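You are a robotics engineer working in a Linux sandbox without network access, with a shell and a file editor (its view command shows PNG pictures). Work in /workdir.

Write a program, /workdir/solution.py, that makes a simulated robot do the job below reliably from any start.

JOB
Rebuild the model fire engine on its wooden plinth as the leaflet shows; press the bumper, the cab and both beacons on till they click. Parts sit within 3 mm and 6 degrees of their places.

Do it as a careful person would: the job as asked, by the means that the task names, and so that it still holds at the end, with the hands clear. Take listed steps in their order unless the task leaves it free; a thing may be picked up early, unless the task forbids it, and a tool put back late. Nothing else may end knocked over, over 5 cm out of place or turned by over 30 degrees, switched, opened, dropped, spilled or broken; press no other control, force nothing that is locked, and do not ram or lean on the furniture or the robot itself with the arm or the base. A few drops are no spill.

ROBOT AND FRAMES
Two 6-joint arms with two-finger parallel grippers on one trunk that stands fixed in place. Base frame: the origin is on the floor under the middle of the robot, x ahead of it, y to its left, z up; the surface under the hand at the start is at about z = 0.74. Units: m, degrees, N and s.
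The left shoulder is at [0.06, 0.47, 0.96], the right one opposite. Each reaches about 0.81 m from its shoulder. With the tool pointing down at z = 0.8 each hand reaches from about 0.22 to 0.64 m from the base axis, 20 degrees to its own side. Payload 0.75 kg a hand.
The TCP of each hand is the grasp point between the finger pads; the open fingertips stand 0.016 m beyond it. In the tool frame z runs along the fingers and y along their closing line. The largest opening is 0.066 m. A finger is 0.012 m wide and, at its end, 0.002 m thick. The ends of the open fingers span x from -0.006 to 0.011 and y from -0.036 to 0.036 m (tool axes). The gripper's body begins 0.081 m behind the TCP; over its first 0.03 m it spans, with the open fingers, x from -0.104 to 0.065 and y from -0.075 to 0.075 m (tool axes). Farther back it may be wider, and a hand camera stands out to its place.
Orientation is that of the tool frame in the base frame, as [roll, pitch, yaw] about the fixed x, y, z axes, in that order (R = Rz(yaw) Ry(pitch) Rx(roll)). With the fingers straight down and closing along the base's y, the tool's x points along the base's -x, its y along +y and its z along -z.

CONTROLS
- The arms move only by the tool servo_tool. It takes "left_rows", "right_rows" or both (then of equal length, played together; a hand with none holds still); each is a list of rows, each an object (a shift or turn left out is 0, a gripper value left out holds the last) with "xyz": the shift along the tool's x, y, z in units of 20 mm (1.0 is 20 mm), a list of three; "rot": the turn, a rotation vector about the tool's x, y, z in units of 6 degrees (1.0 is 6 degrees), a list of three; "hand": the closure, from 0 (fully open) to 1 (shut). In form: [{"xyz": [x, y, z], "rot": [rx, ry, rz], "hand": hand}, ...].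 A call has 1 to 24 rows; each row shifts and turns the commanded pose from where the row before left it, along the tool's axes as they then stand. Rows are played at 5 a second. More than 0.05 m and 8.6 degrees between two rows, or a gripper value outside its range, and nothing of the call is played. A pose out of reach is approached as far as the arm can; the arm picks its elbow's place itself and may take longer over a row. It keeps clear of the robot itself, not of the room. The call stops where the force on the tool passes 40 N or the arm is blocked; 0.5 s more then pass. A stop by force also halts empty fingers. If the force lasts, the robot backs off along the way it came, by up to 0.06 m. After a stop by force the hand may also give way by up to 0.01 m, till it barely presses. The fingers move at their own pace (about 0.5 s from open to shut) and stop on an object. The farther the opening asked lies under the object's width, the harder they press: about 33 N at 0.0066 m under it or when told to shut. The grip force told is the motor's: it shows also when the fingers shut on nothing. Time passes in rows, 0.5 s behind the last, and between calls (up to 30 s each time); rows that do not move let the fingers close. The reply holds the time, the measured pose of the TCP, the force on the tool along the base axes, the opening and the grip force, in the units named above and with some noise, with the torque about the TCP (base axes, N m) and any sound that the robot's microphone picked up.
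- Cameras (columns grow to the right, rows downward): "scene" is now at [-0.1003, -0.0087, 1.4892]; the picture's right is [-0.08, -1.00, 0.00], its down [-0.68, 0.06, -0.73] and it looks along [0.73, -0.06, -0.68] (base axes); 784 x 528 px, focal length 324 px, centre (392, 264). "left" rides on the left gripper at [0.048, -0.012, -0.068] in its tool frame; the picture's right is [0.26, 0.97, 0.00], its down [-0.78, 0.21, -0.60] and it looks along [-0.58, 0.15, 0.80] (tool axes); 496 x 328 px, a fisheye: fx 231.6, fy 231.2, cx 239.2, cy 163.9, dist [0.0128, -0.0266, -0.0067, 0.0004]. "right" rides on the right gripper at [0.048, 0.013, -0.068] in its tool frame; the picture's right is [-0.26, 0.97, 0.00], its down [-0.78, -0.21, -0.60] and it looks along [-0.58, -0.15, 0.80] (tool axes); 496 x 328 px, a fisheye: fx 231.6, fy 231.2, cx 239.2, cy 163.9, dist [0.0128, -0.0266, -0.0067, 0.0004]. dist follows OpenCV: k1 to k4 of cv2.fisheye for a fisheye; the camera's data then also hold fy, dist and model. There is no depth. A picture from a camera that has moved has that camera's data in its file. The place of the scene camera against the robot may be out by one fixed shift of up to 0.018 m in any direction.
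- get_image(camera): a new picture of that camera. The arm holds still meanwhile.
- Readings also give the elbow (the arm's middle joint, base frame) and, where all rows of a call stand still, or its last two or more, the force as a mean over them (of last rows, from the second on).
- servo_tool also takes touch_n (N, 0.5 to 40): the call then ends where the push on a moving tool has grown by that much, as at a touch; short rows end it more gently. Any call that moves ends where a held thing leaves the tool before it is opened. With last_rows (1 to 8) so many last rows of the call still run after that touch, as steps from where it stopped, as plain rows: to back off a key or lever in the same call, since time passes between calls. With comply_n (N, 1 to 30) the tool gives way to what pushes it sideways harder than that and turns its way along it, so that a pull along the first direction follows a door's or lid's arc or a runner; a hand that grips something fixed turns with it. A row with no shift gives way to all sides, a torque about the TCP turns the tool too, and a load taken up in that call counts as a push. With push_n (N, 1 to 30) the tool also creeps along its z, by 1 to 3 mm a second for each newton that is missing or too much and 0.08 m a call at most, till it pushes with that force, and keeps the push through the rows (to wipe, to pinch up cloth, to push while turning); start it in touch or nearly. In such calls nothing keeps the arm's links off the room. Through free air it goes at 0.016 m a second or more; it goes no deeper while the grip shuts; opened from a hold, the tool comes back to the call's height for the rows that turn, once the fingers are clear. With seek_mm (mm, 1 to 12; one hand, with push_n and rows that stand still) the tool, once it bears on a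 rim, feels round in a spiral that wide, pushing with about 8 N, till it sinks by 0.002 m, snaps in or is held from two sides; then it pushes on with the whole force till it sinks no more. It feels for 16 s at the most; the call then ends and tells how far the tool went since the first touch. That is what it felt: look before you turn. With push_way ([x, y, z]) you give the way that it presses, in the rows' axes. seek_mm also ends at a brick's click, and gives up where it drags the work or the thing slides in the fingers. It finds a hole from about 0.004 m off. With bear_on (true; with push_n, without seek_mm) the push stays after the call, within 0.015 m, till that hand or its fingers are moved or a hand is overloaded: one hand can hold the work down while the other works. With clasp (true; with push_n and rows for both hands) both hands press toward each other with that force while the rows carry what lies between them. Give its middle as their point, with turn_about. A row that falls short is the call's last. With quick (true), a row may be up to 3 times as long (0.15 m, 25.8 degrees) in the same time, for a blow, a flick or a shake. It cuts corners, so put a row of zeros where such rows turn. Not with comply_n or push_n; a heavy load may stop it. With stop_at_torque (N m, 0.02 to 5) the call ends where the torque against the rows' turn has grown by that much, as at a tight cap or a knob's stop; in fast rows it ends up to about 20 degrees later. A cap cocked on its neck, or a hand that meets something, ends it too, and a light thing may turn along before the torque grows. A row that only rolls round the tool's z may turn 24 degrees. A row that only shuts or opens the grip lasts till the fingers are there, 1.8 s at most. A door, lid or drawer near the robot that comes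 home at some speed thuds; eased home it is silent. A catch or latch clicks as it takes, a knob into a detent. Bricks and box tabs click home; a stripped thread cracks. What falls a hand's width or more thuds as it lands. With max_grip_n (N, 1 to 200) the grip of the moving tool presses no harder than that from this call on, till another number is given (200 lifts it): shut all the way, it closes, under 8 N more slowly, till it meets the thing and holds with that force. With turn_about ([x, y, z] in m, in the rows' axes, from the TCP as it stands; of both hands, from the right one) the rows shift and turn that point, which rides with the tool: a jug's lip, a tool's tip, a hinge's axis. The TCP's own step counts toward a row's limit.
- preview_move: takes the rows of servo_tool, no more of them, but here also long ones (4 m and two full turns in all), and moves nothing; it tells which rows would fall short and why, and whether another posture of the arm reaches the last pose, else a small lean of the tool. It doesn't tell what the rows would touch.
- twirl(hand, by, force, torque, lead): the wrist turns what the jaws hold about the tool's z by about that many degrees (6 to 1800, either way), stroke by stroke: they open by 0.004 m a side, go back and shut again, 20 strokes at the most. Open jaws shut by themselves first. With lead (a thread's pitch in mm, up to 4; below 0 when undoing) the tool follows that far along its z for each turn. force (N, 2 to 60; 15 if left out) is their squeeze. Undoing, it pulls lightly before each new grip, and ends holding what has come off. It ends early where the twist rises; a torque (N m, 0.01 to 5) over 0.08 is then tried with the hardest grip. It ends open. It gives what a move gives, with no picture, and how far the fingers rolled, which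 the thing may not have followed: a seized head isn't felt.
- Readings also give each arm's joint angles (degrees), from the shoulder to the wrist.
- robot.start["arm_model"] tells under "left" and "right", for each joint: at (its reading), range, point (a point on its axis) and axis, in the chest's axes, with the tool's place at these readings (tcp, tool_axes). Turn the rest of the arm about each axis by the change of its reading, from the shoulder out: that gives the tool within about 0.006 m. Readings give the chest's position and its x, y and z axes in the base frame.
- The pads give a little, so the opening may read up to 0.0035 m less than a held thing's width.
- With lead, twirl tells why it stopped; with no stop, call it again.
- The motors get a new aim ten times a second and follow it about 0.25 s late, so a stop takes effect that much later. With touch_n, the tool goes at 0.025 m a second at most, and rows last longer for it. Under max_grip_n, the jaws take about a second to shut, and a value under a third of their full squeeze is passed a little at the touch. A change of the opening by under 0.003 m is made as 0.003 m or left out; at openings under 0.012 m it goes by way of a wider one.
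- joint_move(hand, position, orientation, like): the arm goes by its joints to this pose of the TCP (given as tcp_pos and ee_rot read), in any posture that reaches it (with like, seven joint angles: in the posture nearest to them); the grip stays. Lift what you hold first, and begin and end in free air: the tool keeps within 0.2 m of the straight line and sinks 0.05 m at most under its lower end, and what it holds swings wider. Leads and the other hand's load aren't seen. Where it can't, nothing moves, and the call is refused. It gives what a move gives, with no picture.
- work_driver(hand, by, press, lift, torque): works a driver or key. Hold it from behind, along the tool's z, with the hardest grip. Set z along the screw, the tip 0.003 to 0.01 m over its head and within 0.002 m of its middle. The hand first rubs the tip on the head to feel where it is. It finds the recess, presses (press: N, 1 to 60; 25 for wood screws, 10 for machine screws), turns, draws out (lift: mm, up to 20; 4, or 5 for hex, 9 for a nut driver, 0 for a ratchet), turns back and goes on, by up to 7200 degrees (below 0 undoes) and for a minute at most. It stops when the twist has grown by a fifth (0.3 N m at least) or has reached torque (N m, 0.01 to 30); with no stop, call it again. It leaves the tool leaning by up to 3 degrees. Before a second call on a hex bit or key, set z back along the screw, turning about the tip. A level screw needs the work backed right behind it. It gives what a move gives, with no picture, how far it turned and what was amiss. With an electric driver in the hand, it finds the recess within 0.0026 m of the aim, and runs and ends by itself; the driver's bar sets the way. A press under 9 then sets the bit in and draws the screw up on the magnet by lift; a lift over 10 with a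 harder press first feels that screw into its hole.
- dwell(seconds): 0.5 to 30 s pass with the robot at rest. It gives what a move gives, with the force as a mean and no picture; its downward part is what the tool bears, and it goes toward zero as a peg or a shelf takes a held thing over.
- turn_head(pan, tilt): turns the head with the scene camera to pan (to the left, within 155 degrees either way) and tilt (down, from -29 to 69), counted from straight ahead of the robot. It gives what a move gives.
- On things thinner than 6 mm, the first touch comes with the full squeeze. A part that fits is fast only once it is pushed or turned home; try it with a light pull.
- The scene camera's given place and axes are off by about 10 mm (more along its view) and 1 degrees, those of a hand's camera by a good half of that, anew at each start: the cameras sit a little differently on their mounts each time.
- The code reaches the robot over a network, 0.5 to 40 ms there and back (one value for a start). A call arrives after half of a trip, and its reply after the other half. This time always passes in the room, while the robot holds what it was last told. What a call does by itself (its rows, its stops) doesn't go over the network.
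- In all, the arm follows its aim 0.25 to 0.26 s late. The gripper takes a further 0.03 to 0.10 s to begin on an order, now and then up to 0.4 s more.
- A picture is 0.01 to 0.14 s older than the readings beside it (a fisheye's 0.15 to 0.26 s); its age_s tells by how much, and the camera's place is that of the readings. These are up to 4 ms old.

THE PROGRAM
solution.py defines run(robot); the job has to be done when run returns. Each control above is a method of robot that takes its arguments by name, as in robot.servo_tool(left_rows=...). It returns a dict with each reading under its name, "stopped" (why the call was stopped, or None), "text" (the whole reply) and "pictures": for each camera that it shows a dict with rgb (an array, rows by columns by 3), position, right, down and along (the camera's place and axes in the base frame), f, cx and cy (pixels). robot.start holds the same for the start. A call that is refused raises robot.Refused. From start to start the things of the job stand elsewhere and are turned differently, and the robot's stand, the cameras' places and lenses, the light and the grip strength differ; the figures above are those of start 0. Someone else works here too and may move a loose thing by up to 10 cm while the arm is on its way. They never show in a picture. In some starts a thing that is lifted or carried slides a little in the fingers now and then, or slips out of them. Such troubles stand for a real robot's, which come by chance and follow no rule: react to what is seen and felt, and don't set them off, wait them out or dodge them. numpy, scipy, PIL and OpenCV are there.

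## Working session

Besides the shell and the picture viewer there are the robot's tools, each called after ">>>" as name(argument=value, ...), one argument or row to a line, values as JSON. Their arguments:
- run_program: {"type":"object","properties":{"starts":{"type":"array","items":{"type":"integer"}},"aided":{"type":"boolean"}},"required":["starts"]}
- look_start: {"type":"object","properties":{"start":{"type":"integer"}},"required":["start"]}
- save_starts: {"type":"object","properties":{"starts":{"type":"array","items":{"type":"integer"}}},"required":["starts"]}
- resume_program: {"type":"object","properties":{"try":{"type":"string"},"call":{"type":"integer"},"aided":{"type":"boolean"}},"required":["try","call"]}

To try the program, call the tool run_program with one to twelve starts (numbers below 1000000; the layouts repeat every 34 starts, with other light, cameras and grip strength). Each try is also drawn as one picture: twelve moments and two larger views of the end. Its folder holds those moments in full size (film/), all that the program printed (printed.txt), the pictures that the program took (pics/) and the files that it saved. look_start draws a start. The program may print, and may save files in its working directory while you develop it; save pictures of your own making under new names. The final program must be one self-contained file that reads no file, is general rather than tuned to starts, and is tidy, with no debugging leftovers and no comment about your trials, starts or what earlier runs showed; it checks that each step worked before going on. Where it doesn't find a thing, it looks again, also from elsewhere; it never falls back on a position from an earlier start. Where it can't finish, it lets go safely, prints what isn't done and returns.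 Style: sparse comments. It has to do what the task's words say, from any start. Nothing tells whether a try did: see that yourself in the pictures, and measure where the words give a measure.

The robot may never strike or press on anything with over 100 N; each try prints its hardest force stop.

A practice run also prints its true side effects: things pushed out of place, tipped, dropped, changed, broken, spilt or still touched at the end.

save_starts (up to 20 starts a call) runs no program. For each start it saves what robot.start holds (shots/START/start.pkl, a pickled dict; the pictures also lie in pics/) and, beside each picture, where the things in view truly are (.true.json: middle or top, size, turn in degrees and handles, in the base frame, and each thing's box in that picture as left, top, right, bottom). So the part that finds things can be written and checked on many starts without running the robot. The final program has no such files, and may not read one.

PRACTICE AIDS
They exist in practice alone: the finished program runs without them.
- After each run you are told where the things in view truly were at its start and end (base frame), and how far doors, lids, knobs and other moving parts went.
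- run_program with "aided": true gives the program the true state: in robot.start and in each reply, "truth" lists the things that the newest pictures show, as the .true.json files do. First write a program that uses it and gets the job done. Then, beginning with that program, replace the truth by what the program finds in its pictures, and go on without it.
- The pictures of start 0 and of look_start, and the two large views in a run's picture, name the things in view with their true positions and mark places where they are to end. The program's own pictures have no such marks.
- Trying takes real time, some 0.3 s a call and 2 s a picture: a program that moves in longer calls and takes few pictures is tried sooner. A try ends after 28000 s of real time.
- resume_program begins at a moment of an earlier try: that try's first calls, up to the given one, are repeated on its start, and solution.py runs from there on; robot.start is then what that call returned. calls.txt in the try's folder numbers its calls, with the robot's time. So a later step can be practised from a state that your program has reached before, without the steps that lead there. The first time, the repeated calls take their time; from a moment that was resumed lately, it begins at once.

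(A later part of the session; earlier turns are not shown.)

```bash
cd /workdir && ls && wc -l src/*.py && cat mk.sh both.sh
```

```text
__pycache__
both.sh
c1.py
c2.py
cfit.py
crops.py
d1.py
d2.py
d3.py
d4.py
d5.py
dev.py
e1.py
e2.py
e3.py
f1.py
fake.py
ffit.py
g1.py
g2.py
k1.py
lay.py
mfit.py
mk.sh
o3.py
old
ortho.py
p1.py
pfit.py
pics
plot.py
prep.py
runs
s1.py
shots
solution.py
src
start0
t1.py
t2.py
t3.py
t4.py
t5.py
t6.py
t7.py
tab.py
tab2.py
tab3.py
util.py
v
  211 src/a_geom.py
   24 src/b_prim.py
  202 src/b_qkit.py
  212 src/c_pic.py
  105 src/d_kin.py
   69 src/e_fit.py
  174 src/f_find.py
  170 src/g_scene.py
  206 src/h_arm.py
  107 src/i_plan.py
  119 src/m_job.py
   70 src/x_log.py
   26 src/y1.py
   52 src/y2.py
   24 src/y3.py
 1771 total
#!/bin/bash
cd /workdir; cat src/[a-w]_*.py $(for f in "$@"; do echo src/$f.py; done) > solution.py; python3 -m py_compile solution.py
#!/bin/bash
# both.sh script "args a" "args b"
python3 $1 $2 > v/o1.txt 2>&1 & python3 $1 $3 > v/o2.txt 2>&1; wait; cat v/o1.txt v/o2.txt
```

```bash
cd /workdir && cat src/i_plan.py && cat p1.py
```

```text
# Choosing hands, grasps and places to regrip

DETOUR = 5.0


class Plan:
    """One transfer: the part is taken at 'pick_spin' of its pose and set down at 'goal', its seat or a spot on the mat."""

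    def __init__(self, cost, arm, grasp, width, opening, pick_spin, goal, final):
        self.cost, self.arm, self.grasp, self.width, self.opening = cost, arm, grasp, width, opening
        self.pick_spin, self.goal, self.final = pick_spin, goal, final


def grasp_strains(arm, kind, T):
    """The arm's strain for each spin and grasp of a part that stands at T."""
    tools = (T @ kind.spins)[:, None] @ kind.grasps
    steep = (tools[..., 2, 2] < -0.35) & (np.abs(tools[..., 2, 1]) < 0.45)
    strains = np.full(steep.shape, np.inf)
    if steep.any():
        lifted = tools[steep] + pose(UP * 35) - np.eye(4)
        strains[steep] = (arm.strain(tools[steep]) + arm.strain(lifted)) / 2
    return strains


def crowding(scene, thing, T, grasp, opening, least):
    """A cost for how near the hand comes to other things on its way down to this grasp."""
    tool, gap = T @ grasp, np.inf
    for dz in (0, 12, 30, 60):
        hand = raised(tool, dz)
        gap = min(gap, scene.hand_gap(hand, opening, [thing], 5) - min(dz / 10, 2))
        if gap < least or dz < 20 and min(gap_between(BODY, hand, thing.shape, T, 8) - 4, *(
                gap_between(FINGER, F, thing.shape, T, 8) for F in finger_poses(hand, opening))) < 1:
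            return np.inf
    return 0.3 * max(3 - gap, 0) ** 2


def free_spots(scene, thing, count=6):
    """Places on the mat with room around them, well apart."""
    spots = np.array([(x, y, 5) for x in range(-120, 121, 20) for y in range(-380, 381, 20)], float)
    room = (BOARD + 25 - np.abs(spots[:, :2])).min(1)
    for other in scene.things[1:]:
        if other is not thing:
            room = np.minimum(room, other.shape.distance(apply(inv(other.T), spots), 80))
    chosen = []
    for _ in range(count):
        chosen.append(spots[room.argmax()])
        room = np.where(np.linalg.norm(spots - chosen[-1], axis=1) < 100, -1, room)
    return chosen


def waypoints(scene, thing):
    """Poses in which a part may be set down on the mat to be taken anew."""
    kind, shape, poses = thing.kind, thing.shape, []
    for spot, R in itertools.product(free_spots(scene, thing), kind.rests):
        if R[2, 2] > 0.9 or thing.T[2, 2] < -0.7 < R[2, 2]:
            for yaw in np.arange(0, 360 / (len(kind.spins) if R[2, 2] > 0.9 else 1), 20) * DEG:
                T = pose([*spot[:2], np.abs(R[2]) @ shape.size / 2], rz(yaw) @ R) @ pose(-shape.middle)
                if (np.abs(apply(T, shape.corners)[:, :2]) < BOARD).all():
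                    poses.append(T)
    return poses


def plan_transfer(arms, scene, thing, seat, shunned=(), effort=900):
    """The first transfer of the easiest way to bring a part to its seat, or None.

    Every hold starts with its strain as its cost, and is checked for room only when the best way uses it.
    """
    kind, stops = thing.kind, [thing.T, seat] + waypoints(scene, thing)
    costs = np.array([[grasp_strains(arm, kind, T) for arm in arms] for T in stops])
    costs[1] += 0.5 * costs[1] + 0.5 * kind.ranks
    costs[0] += 0.3 * kind.ranks
    costs[2:] *= 0.6
    for arm, grasp in shunned:
        costs[0, arms.index(arm)] += 4.0 * (np.abs(kind.grasps - grasp)[:, :3, :3].max((1, 2)) < 0.3)
    lying = np.array([40 if T[2, 2] < 0.7 else np.inf for T in stops[2:]])
    best, openings = costs.min(2), {}

    def check(stop, a, spin, g):
        T, width = stops[stop] @ kind.spins[spin], kind.widths[g]
        if stop > 1 and scene.gap(thing.shape, T, [thing, scene.board], 8) < 7:
            costs[stop] = np.inf
        tries = [(0, width + 5, 0.2)] if stop == 1 else [(0, max(width + 16, 32), 1.2), (0.7, width + 8, 1.0), (2, width + 5, 0.4)]
        found = (np.inf, OPEN)
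        for penalty, opening, least in tries:
            if penalty < found[0] and costs[stop, a, spin, g] < np.inf:
                opening = min(opening, OPEN)
                found = min(found, (penalty + crowding(scene, thing, T, kind.grasps[g], opening, least), opening))
        costs[stop, a, spin, g] += found[0]
        openings[stop, a, spin, g], best[stop] = found[1], costs[stop].min(1)

    while len(openings) < effort:
        first, second = (best[0] + best[1:]).reshape(len(stops) - 1, -1), (best[1] + best[1:]).reshape(len(stops) - 1, -1)
        total = first.min(1) + np.r_[0, np.minimum(second[1:].min(1), lying) + DETOUR]
        k = int(total.argmin())
        if total[k] == np.inf:
            break
        (a, g), (b, h) = (divmod(int(leg[k].argmin()), len(kind.grasps)) for leg in (first, second))
        holds = [(0, a, g), (k + 1, a, g)] + [(1, b, h), (k + 1, b, h)] * bool(k and second[k].min() < np.inf)
        holds = [(stop, i, int(costs[stop, i, :, j].argmin()), j) for stop, i, j in holds]
        unchecked = sorted(hold for hold in holds if hold not in openings)
        if not unchecked:
            return Plan(total[k], arms[a], kind.grasps[g], kind.widths[g], openings[holds[0]],
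                        kind.spins[holds[0][2]], stops[k + 1] @ kind.spins[holds[1][2]], k == 0)
        check(*unchecked[0])
    return None
from lay import *
import pickle
def fake_arm(side,W,scene):
    a=Arm.__new__(Arm); a.side=side; a.outward=1 if side=='left' else -1; a.shoulder=SHO[side]; a.mount=pose((48,0,-68)); a.cal=Calibration(a.shoulder,a.mount,W); a.scene=scene; a.load=None; a.width=OPEN; return a
WALL=Shape([block(WHITE,(-500,700),(-650,-555),(-8,600))],8); PLATE=Shape([block(BLACK,(-200,182),620,(700,836))],8)
for s in map(int,sys.argv[1:]):
    W,P=layout(s); sc=Scene(); tr=truth_of(s)
    ex,ey={1:(243,25),3:(232,90),4:(236,35),5:(210,-10),9:(236,54)}.get(s,(235,25))
    sc.things+=[Thing(EASEL,pose((ex,ey,-8))),Thing(WALL,pose()),Thing(PLATE,W)]
    arms=[fake_arm(h,W,sc) for h in ('left','right')]
    parts={'chassis':Thing(CHASSIS.shape,P['chassis'],CHASSIS)}
    for n,k,*_ in STEPS:
        if n in P: parts[n]=Thing(k.shape,resting(k.shape,P[n]),k)
    sc.things+=list(parts.values()); seats={'chassis':P['chassis']}; out=[]; t0=time.time(); tm=0
    for n,k,c,at in STEPS:
        seats[n]=seats[c]@pose(at)
        if n not in parts: parts[n]=Thing(k.shape,seats[n],k); sc.things.append(parts[n]); out.append(n+':?'); continue
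        t=parts[n]; txt=''
        for i in range(3):
            t1=time.time(); p=plan_transfer(arms,sc,t,seats[n]); tm=max(tm,time.time()-t1)
            if p is None: txt+='NONE%s'%t.centre[:2].round(); break
            lean=lambda T:np.arccos(-(T@p.grasp)[2,2])/DEG
            txt+='%s%.0f(%.0f>%.0f)'%(p.arm.side[0].upper(),p.cost,lean(t.T@p.pick_spin),lean(p.goal)); t.T=p.goal
            if p.final: break
        t.T=seats[n]
        if i or p is None or p.cost>7: out.append(n+':'+txt)
    print(s,'x=%.0f t=%.0f/%.0f'%(inv(W)[0,3]+72,time.time()-t0,tm),'; '.join(out),flush=True)
```

```bash
cd /workdir && cat src/a_geom.py src/b_prim.py src/b_qkit.py
```

```text
"""Builds the model fire engine on its plinth, step by step as the leaflet shows.

Lengths are in mm, angles in radians, poses are 4 x 4 matrices. The world frame lies in the
middle of the work board's top; the board's printed grid tells where a hand camera truly is.
"""
import copy
import itertools

import cv2
import numpy as np
from scipy.optimize import linear_sum_assignment
from scipy.spatial import ConvexHull
from scipy.spatial.transform import Rotation

DEG = np.pi / 180
UP = np.array([0.0, 0.0, 1.0])


# Geometry

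def rx(a):
    c, s = np.cos(a), np.sin(a)
    return np.array([[1, 0, 0], [0, c, -s], [0, s, c]])


def ry(a):
    c, s = np.cos(a), np.sin(a)
    return np.array([[c, 0, s], [0, 1, 0], [-s, 0, c]])


def rz(a):
    c, s = np.cos(a), np.sin(a)
    return np.array([[c, -s, 0], [s, c, 0], [0, 0, 1]])


def pose(p=(0, 0, 0), R=None):
    T = np.eye(4)
    T[:3, 3] = p
    if R is not None:
        T[:3, :3] = R
    return T


def inv(T):
    return pose(-T[:3, 3] @ T[:3, :3], T[:3, :3].T)


def apply(T, points):
    return np.asarray(points) @ T[:3, :3].T + T[:3, 3]


def turn(v):
    return cv2.Rodrigues(np.array(v, float))[0]


def rotvec(R):
    v = np.array([R[2, 1] - R[1, 2], R[0, 2] - R[2, 0], R[1, 0] - R[0, 1]]) / 2
    s, c = np.linalg.norm(v), (np.trace(R) - 1) / 2
    if c < -0.9:
        return Rotation.from_matrix(R).as_rotvec()
    return v * (np.arctan2(s, c) / s if s > 1e-12 else 1.0)


def nudge(T, x):
    """T shifted by x[:3] and turned about its own origin by x[3:], both in world axes."""
    return pose(T[:3, 3] + x[:3], turn(x[3:]) @ T[:3, :3])


def offset(A, B):
    """The nudge that takes B to A."""
    return np.r_[A[:3, 3] - B[:3, 3], rotvec(A[:3, :3] @ B[:3, :3].T)]


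def raised(T, dz):
    return pose(T[:3, 3] + UP * dz, T[:3, :3])


def unit(v):
    return v / np.maximum(np.linalg.norm(v, axis=-1, keepdims=True), 1e-12)


def wrap(a):
    return (a + np.pi) % (2 * np.pi) - np.pi


def spread(shift, angle):
    """Information matrix of a pose that is known to these mm and degrees."""
    return np.diag(np.r_[np.ones(3) * shift, np.ones(3) * angle * DEG] ** -2.0)


def thinned(n, most):
    return np.unique(np.linspace(0, n - 1, min(n, most)).astype(int))


class Shape:
    """A union of convex solids, each given as (paint, corner points[, paint of its top])."""

    def __init__(self, solids, step=1.0):
        self.solids = solids
        self.planes, self.paints, edges = [], [], []
        for number, (paint, points, *top) in enumerate(solids):
            hull = ConvexHull(points)
            eq = hull.equations
            same = (np.abs(eq[:, None] - eq[None]).max(2) < 1e-5).argmax(1)
            planes = eq[np.unique(same)]
            self.planes.append(planes)
            self.paints.append(np.where(planes[:, 2] > 0.7, top[0] if top else paint, paint))
            for i, j in itertools.product(range(len(eq)), range(3)):
                k = hull.neighbors[i, j]
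                if i < k and same[i] != same[k]:
                    a, b = np.delete(hull.simplices[i], j)
                    edges.append((number, a, b, eq[i, :3], eq[k, :3]))
        self.low = np.array([s[1].min(0) for s in solids])
        self.high = np.array([s[1].max(0) for s in solids])
        corners = np.vstack([s[1] for s in solids])
        self.corners = corners[ConvexHull(corners).vertices]
        self.middle = (self.low.min(0) + self.high.max(0)) / 2
        self.size = self.high.max(0) - self.low.min(0)
        self.radius = np.linalg.norm(self.corners - self.middle, axis=1).max()
        self.sample_edges(edges, step)
        sharp = self.edges[(self.edges[:, 6:9] * self.edges[:, 9:12]).sum(1) < 0.6, :3]
        self.probes = np.vstack([corners, sharp[::2]])
        self.aspects = {}

    def sample_edges(self, edges, step):
        rows = []
        for number, a, b, n1, n2 in edges:
            p, q = self.solids[number][1][[a, b]]
            length = np.linalg.norm(q - p)
            count = int(np.ceil(length / step - 0.2))
            rows += [np.r_[p + (q - p) * t, (q - p) / length, n1, n2, length / count, number, a, b, t]
                     for t in (np.arange(count) + 0.5) / max(count, 1)]
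        rows = np.array(rows)
        p, n1, n2 = rows[:, :3], rows[:, 6:9], rows[:, 9:12]
        own = np.array([s[0] for s in self.solids])[rows[:, 13].astype(int)]
        keep = self.paint_at(p + 0.02 * (n1 + n2)) == -1
        first, second = self.paint_at(p + 0.02 * (n1 - n2)), self.paint_at(p + 0.02 * (n2 - n1))
        keep &= (first != own) & (second != own)
        self.edges = rows[keep]

    def paint_at(self, points):
        paint = np.full(len(points), -1)
        for solid, planes, low, high in zip(self.solids, self.planes, self.low, self.high):
            i = np.flatnonzero(((points > low) & (points < high)).all(1))
            paint[i[(points[i] @ planes[:, :3].T + planes[:, 3] < 0).all(1)]] = solid[0]
        return paint

    def distance(self, points, within):
        """How far the points lie outside the shape, told up to 'within'."""
        best = np.full(len(points), float(within))
        near = np.flatnonzero((np.abs(points - self.middle) < self.size / 2 + within).all(1))
        for planes, low, high in zip(self.planes, self.low, self.high) if len(near) else ():
            p = points[near]
            box = np.maximum(low - p, p - high)
            i = np.flatnonzero(box.max(1) < within)
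            if len(i):
                gap = (p[i] @ planes[:, :3].T + planes[:, 3]).max(1)
                gap = np.where(gap > 0, np.maximum(gap, np.linalg.norm(np.maximum(box[i], 0), axis=1)), gap)
                best[near[i]] = np.minimum(best[near[i]], gap)
        return best

    def cast(self, eye, rays):
        """Depth, paint and normal where unit rays from the eye first meet the shape."""
        depth, paint, normal = np.full(len(rays), np.inf), np.full(len(rays), -1), np.zeros((len(rays), 3))
        to = (self.low + self.high) / 2 - eye
        slack = (to ** 2).sum(1) - ((self.high - self.low) ** 2).sum(1) / 4
        near = (rays @ to.T >= np.sqrt(np.maximum(slack, 0))) | (slack < 0)
        for k in np.flatnonzero(near.any(0)):
            i, planes = np.flatnonzero(near[:, k]), self.planes[k]
            slope = rays[i] @ planes[:, :3].T + 1e-12
            t = -(planes[:, :3] @ eye + planes[:, 3]) / slope
            entry = np.where(slope < 0, t, -np.inf)
            face, first = entry.argmax(1), entry.max(1)
            hit = (first > 0) & (first < np.where(slope > 0, t, np.inf).min(1)) & (first < depth[i])
            i, face = i[hit], face[hit]
            depth[i], paint[i], normal[i] = first[hit], self.paints[k][face], planes[face, :3]
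        return depth, paint, normal

    def hides(self, eye, points):
        d = points - eye
        length = np.linalg.norm(d, axis=1)
        return self.cast(eye, d / length[:, None])[0] < length - 0.3

    def aspect(self, eye, count):
        """Even samples of the surface that shows from about there: points, paints, the area of each."""
        key = (*np.rint(4 * unit(eye - self.middle)), count)
        if key not in self.aspects:
            toward = unit(np.array(key[:3]))
            long = np.eye(3)[np.argmax(self.size * np.sqrt(1.001 - toward ** 2))]
            axes = unit(np.array([np.cross(toward, long), np.cross(np.cross(toward, long), toward)]))
            eye = self.middle + toward * 8 * self.radius
            half = 1.1 * np.abs((self.corners - self.middle) @ axes.T).max(0)
            n = np.arange(int(1.5 * count))
            spots = np.c_[n * 0.618034 % 1, (n + 0.5) / len(n)] * 2 - 1
            rays = unit(self.middle + spots * half @ axes - eye)
            depth, paint, _ = self.cast(eye, rays)
            hit = paint >= 0
            self.aspects[key] = eye + rays[hit] * depth[hit, None], paint[hit], 4 * half.prod() / len(n)
        return self.aspects[key]

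    def outline(self, eye, most):
        """The edge samples that show from the eye, and whether each lies on a contour."""
        e = self.edges
        sight = unit(eye - e[:, :3])
        a, b = (sight * e[:, 6:9]).sum(1), (sight * e[:, 9:12]).sum(1)
        contour = a * b < 0
        crease = ((e[:, 6:9] * e[:, 9:12]).sum(1) < 0.6) & (np.minimum(a, b) > 0)
        i = np.flatnonzero(contour | crease)
        i = i[thinned(len(i), 2 * most)]
        i = i[~self.hides(eye, e[i, :3] + 0.05 * (e[i, 6:9] + e[i, 9:12]))]
        return e[i], contour[i]


# The kit. Every part has its origin under its middle, with -x toward the engine's front.

RED, AMBER, YELLOW, BRASS, CHROME, GREY, WHITE, CREAM, BLACK, SEAT, WOOD, GLASS, MAT, TOP = range(14)
MIRROR = -2  # upright chrome, which looks like the ground before it


def block(paint, x, y, z, *top):
    """A box; a single number stands for a span to both sides."""
    x, y, z = ((-v, v) if np.isscalar(v) else v for v in (x, y, z))
    return (paint, np.array(list(itertools.product(x, y, z)), float), *top)


def prism(paint, half, z, *top):
    """An upright prism over an outline that is mirrored in y."""
    return (paint, np.array([(x, s * y, h) for x, y in half for s in (-1, 1) for h in z], float), *top)


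def lathe(paint, at, rings, axis=2, sides=16):
    """A round solid from (radius, distance along the axis) pairs."""
    a = (np.arange(sides) + 0.5) * 2 * np.pi / sides
    points = np.vstack([np.c_[r * np.cos(a), r * np.sin(a), np.full(sides, h)] for r, h in rings])
    return paint, np.roll(points, axis + 1, axis=1) + at


def pin(x, y, z, r=2.5, h=7.3):
    return lathe(CREAM, (x, y, z), ((r, 0), (r, h - 2.3), (r - 1.2, h)), sides=12)


def peg(x, y, z, half, h):
    return block(CREAM, (x - half, x + half), (y - half, y + half), (z - 1, z + h))


def hole(x, y, r=2.7):
    return lathe(BLACK, (x, y, 0), ((r, -0.05), (r, 0.5)), sides=8)


def sides(*solids):
    """These solids and their mirror images in y."""
    return [(paint, points * [1, s, 1], *top) for paint, points, *top in solids for s in (1, -1)]


def ends(*solids):
    """These solids and their mirror images in x."""
    return [(paint, points * [s, 1, 1], *top) for paint, points, *top in solids for s in (1, -1)]


def chassis_solids():
    plinth = np.vstack([block(WOOD, 196, 55.3, (0, 16.3))[1], block(WOOD, 193.8, 53.1, (16.3, 18.4))[1]])
    mudguard = np.array([(-106 + 20.4 * np.cos(a), y, 36 + 20.4 * np.sin(a))
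                         for a in np.linspace(0.1, np.pi - 0.1, 12) for y in (30.3, 39)])
    pins = [(-163.5, 14, 31), (-118.2, 12, 36), (-82, 16, 36), (-57, 9, 48.2), (-26, 9, 64), (8, 28, 64), (72, 28, 64)]
    return [(WOOD, plinth), block(RED, (-40.3, 171), 38.8, (35.5, 64), GREY), block(GREY, (-72, -39), 28, (32, 48.2)),
            block(BLACK, (-150, -71), 28, (32, 36)), block(BLACK, (-172.5, -152.5), 24, (27, 31)),
            block(GREY, (170, 182.4), 36.5, (34, 36)), peg(130.2, 0, 64, 4.65, 7.8),
            *sides((RED, mudguard), lathe(BLACK, (128, 0, 36), ((17.5, 28), (17.5, 39.4)), 1, 24),
                   lathe(BLACK, (-106, 0, 36), ((17.5, 30.4), (17.5, 39.1)), 1, 24), *(pin(*p) for p in pins))]


def bumper_solids():
    return [prism(MIRROR, ((-11.1, 0.01), (-8.3, 38.1), (11.5, 38.1)), (0, 10.9), CHROME),
            block(CREAM, (-5.6, 0.9), 21, (10, 11.1)), peg(0.7, -30.2, 10.9, 1.8, 5.7), *sides(hole(0.9, 14)),
            *(pin(x, y, 10.9, 2.1, 6.4) for x, y in ((6.3, 9.1), (6.3, -9.1), (0.8, 30.2)))]


def panel_solids():
    return [block(RED, 4.1, 19.7, (0, 19.7), CHROME), block(CHROME, (-4.4, -3), 5, (3.9, 16.4)),
            *sides(block(CHROME, (-4.6, -3), (6.9, 19.5), (8.2, 15.6)), hole(0, 9.1, 2.3))]


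def siren_solids():
    return [block(MIRROR, (-5.2, 6.4), 5.8, (0, 7.3), CHROME), lathe(RED, (0, 0, 13.3), ((4, -7.5), (5, -6)), 0),
            lathe(CHROME, (0, 0, 13.3), ((5.8, -6.1), (5.8, 0), (3.3, 6.1), (1, 7.6)), 0), hole(0.6, 0, 2.3)]


def bell_solids():
    return [lathe(BRASS, (0, 0, 0), rings) for rings in (((6.4, 0), (6.4, 1.9), (5.4, 4.3)),
            ((5.4, 3.3), (5.4, 9.8), (4, 13.4)), ((1.5, 12.4), (1.5, 16.7)))]


def interior_solids():
    wheel = apply(pose((-10.7, -11.1, 26.2), ry(0.8)), lathe(CREAM, (0, 0, 0), ((6.2, -0.6), (6.2, 0.6)))[1])
    return [block(BLACK, (-21.5, -16.2), 20.6, (0, 24.4)), block(BLACK, (-21.4, -4), 20.5, (0, 3.9)),
            block(SEAT, (-5.1, 18.2), 21.8, (0, 12.5)), block(SEAT, (15.2, 21.1), 21.6, (11.5, 33.6)), (CREAM, wheel)]


def cab_solids():
    def ring(front, z):
        half = [(front + 8 - 8 * np.cos(a), 20.7 + 8 * np.sin(a)) for a in np.linspace(0, np.pi / 2, 4)]
        return [(x, s * y, z) for x, y in half + [(36.6, 28.7)] for s in (1, -1)]

    screen = np.array([(x + d, y, z) for x, z in ((-37.1, 28), (-34.4, 50)) for d in (-0.1, 1) for y in (-21, 21)])
    return [(RED, np.array(ring(-37.5, 0) + ring(-37.5, 24.7) + ring(-34, 53.7))), (GLASS, screen),
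            block(GLASS, (-27.5, -4.7), 28.8, (28, 50)), block(GLASS, (1.1, 24.5), 28.8, (28, 50)),
            block(GLASS, (35, 36.7), 17.5, (32.4, 46.9)), *sides(pin(-9.8, 16.1, 53.7, 2.3, 6.7))]


def beacon_solids():
    return [lathe(AMBER, (0, 0, 0), ((5.6, 3.5), (5.6, 10.3), (4.5, 12.6), (2.7, 13.9))),
            lathe(CHROME, (0, 0, 0), ((5.9, 0), (5.9, 3.5)))]


def cradle_solids():
    return [block(RED, 5.9, 15.8, (0, 25.6)), *sides(block(RED, 5.9, (8.7, 15.8), (0, 37.9)), hole(0, 9))]


def cover_solids():
    return [block(GREY, 12.9, 16, (0, 25.9)), *sides(hole(0, 9)),
            *(block(BLACK, 8.9, 16.1, (z - 0.8, z + 0.8)) for z in (8.5, 14.2, 19.9))]


def ladder_solids():
    return [*sides(block(YELLOW, 51.8, (5.4, 7.5), (8.8, 14))), *ends(block(RED, (26.5, 37.5), 6.5, (0, 7.3))),
            *(block(YELLOW, (8.1 * k - 0.8, 8.1 * k + 0.8), 5.9, (10.3, 11.9)) for k in range(-6, 7))]


def locker_solids():
    return [block(GREY, 45.1, 7.9, (0, 13.8)), *ends(block(BLACK, (19.6, 24.8), 8, (7.5, 10.8)), hole(32, 0))]


def turret_solids():
    return [lathe(GREY, (0, 0, 0), ((24, 0), (24, 7.3)), sides=32), block(RED, 10.6, 10.6, (6, 25.6)),
            pin(0, 0, 25.6, 3.1, 7.6)]


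def main_boom_solids():
    return [block(WHITE, 97.2, 7.9, (0, 13.7)), lathe(RED, (85.3, 0, 6.5), ((5.6, -8.3), (5.6, 8.3)), 1),
            block(BLACK, (-59.3, 67.2), 8, (1.3, 12.6)), pin(-85.3, 0, 13.7), pin(42.7, 0, 13.7), hole(85.1, 0, 3.3)]


def basket_boom_solids():
    return [block(WHITE, (-114, 84.7), 6.9, (0, 11.8)), block(WHITE, (84, 114.8), 10.9, (0, 2.8)),
            peg(100.9, 0, 2.8, 3.2, 6.8), lathe(BLACK, (-106.2, 0, 5.8), ((5.2, -7.3), (5.2, 7.3)), 1),
            block(BLACK, (-88, 74.8), 7, (1.5, 10.7)), hole(-102, 0), hole(26, 0)]


def basket_solids():
    walls = [block(RED, 11.8, 17.9, (0, 9))]
    for paint, z in ((RED, (0, 24.5)), (WHITE, (24.5, 26))):
        walls += ends(block(paint, (10.1, 11.9), 18, z)) + sides(block(paint, 11.9, (16.2, 18), z))
    return walls


ROUND = 24
PAD = np.array([3.9, 0, 13.5])


class Kind:
    """A sort of part. Each grip is (closing axis, width, points where the fingertips may meet)."""

    def __init__(self, name, solids, grips, symmetry=1, entry=7.3, press=None, mistakes=()):
        self.name, self.shape, self.entry, self.press, self.mistakes = name, Shape(solids), entry, press, mistakes
        self.spins = np.array([pose(R=rz(2 * np.pi * k / symmetry)) for k in range(symmetry)])
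        self.round, self.paints = symmetry == ROUND, np.setdiff1d(np.concatenate(self.shape.paints), MIRROR)
        faces = [np.eye(3), rx(np.pi), ry(np.pi / 2), rx(np.pi / 2), rx(-np.pi / 2), ry(-np.pi / 2)]
        self.rests = [R for R in faces[:{1: 6, 2: 4}.get(symmetry, 3)]
                      if np.abs(R[2]) @ self.shape.size < 3.5 * (np.abs(R[:2]) @ self.shape.size).min()]
        grasps = []
        for rank, (axis, width, at) in enumerate((a, w, p) for a, w, points in grips for p in points):
            y, x = np.eye(3)["xyz".index(axis)], np.eye(3)[0 if axis == "y" else 1]
            for angle in np.arange(0, 360, 7.5) * DEG:
                R = np.stack([x, y, np.cross(x, y)], 1) @ ry(angle)
                for flipped in (R, R @ rz(np.pi)):
                    grasps.append((pose(np.array(at) - flipped @ PAD, flipped), width, rank))
        self.grasps, self.widths, self.ranks = (np.array(column) for column in zip(*grasps))

    def differ(self, A, B):
        """Whether two poses are more than a small error apart."""
        return min(np.linalg.norm(offset(A @ spin, B)[3:]) for spin in self.spins) > 25 * DEG


CHASSIS = Kind("chassis", chassis_solids(), [("y", 110, [(0, 0, 10)])])
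CHASSIS.rests = CHASSIS.rests[:1]
BEACON = Kind("beacon", beacon_solids(), [("y", 11.4, [(0, 0, 6.5), (0, 0, 8.5)])], ROUND, 6.7, (0, 0, 13.9))

# What goes where, in the leaflet's order: name, kind, the thing that carries it, its seat on that.
STEPS = [
    ("bumper", Kind("bumper", bumper_solids(), [("x", 22.6, [(0.2, 0, 9), (0.2, 0, 10.5)])], press=(-3, 0, 11)),
     "chassis", (-164.4, 0, 31)),
    ("headlight panel", Kind("panel", panel_solids(), [("y", 39.4, [(0, 0, 13)]), ("x", 8.4, [(0, 0, 13)])], entry=6.4),
     "bumper", (6.3, 0, 10.9)),
    ("siren", Kind("siren", siren_solids(), [("y", 11.6, [(-1, 0, 12), (-2.5, 0, 14)]), ("x", 14.5, [(0, 0, 11)])],
                   entry=5.7, mistakes=[pose(R=rz(k * np.pi / 4)) for k in range(1, 8)]), "bumper", (0.1, -30.2, 10.9)),
    ("bell", Kind("bell", bell_solids(), [("y", 11, [(0, 0, 6.5), (0, 0, 8.5)])], ROUND, 6.4),
     "bumper", (0.8, 30.2, 10.9)),
    ("interior", Kind("interior", interior_solids(), [("x", 42.6, [(0, 0, 20)]), ("y", 43.2, [(18, 0, 25)])]),
     "chassis", (-121.7, 0, 36)),
    ("cab", Kind("cab", cab_solids(), [("y", 57.4, [(5, 0, 40), (5, 0, 46)])], press=(10, 0, 53.7)),
     "chassis", (-113, 0, 36)),
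    ("left beacon", BEACON, "cab", (-9.8, -16.1, 53.7)),
    ("right beacon", BEACON, "cab", (-9.8, 16.1, 53.7)),
    ("engine cover", Kind("cover", cover_solids(), [("y", 32, [(0, 0, 17), (0, 0, 22)]), ("x", 25.8, [(0, 0, 17)])], 2),
     "chassis", (-57, 0, 48.2)),
    ("cradle", Kind("cradle", cradle_solids(), [("y", 31.6, [(0, 0, 24), (0, 0, 31)]), ("x", 11.8, [(0, 0, 18)])], 2),
     "chassis", (-26, 0, 64)),
    ("ladder", Kind("ladder", ladder_solids(), [("y", 15, [(0, 0, 9), (15, 0, 9), (-15, 0, 9)])], 2,
                    mistakes=[pose((8.1, 0, 0)), pose((-8.1, 0, 0))]),
     "chassis", (40, 28, 64)),
    ("locker", Kind("locker", locker_solids(), [("y", 15.8, [(0, 0, 7.5), (12, 0, 9), (-12, 0, 9)])], 2),
     "chassis", (40, -28, 64)),
    ("turret", Kind("turret", turret_solids(), [("y", 21.2, [(0, 0, 16), (0, 0, 20)])], 4, 7.8),
     "chassis", (130.2, 0, 64)),
    ("main boom", Kind("main boom", main_boom_solids(), [("y", 15.8, [(0, 0, 7), (20, 0, 8), (-20, 0, 8)])], entry=12.3),
     "chassis", (45.1, 0, 89.6)),
    ("basket boom", Kind("basket boom", basket_boom_solids(), [("y", 13.8, [(-20, 0, 6.5), (0, 0, 7.5), (-40, 0, 7.5)])]),
     "main boom", (16.7, 0, 13.7)),
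    ("basket", Kind("basket", basket_solids(), [("y", 36, [(0, 0, 15), (0, 0, 20)]), ("x", 23.8, [(0, 0, 17)])], 2, 6.8),
     "basket boom", (100.9, 0, 2.8)),
]

EASEL = Shape([(WHITE, np.array([(x, y, z) for x, z in ((0, 0), (137, 269), (176, 0)) for y in (-211, 211)], float))], 4)

# The gripper in its tool frame; a finger's y counts outward from its pad.
FINGER = Shape([
    (BLACK, np.array([(x, y, 16) for x in (-1.1, 8.9) for y in (0, 1.7)]
                     + [(x, y, -36) for x in (-19.6, 18.9) for y in (5, 25)])),
    (BLACK, np.array([(x, y, z) for x, z in ((18.9, -36), (31, -45), (36, -54), (36, -75), (-33, -75), (-19.6, -36))
                      for y in (5 - 0.09 * (z + 36), 27)]))])
FINGERTIP = Shape(FINGER.solids[:1])
BODY = Shape([block(BLACK, 34, 75, (-113, -81)), block(BLACK, (-104, -30), 24, (-175, -81)),
              block(BLACK, (30, 66), 26, (-100, -60)), block(BLACK, 40, 40, (-240, -110))], 4)


def finger_poses(tool, opening):
    return [tool @ pose((0, s * opening / 2, 0), np.diag([1, s, 1])) for s in (1, -1)]
```

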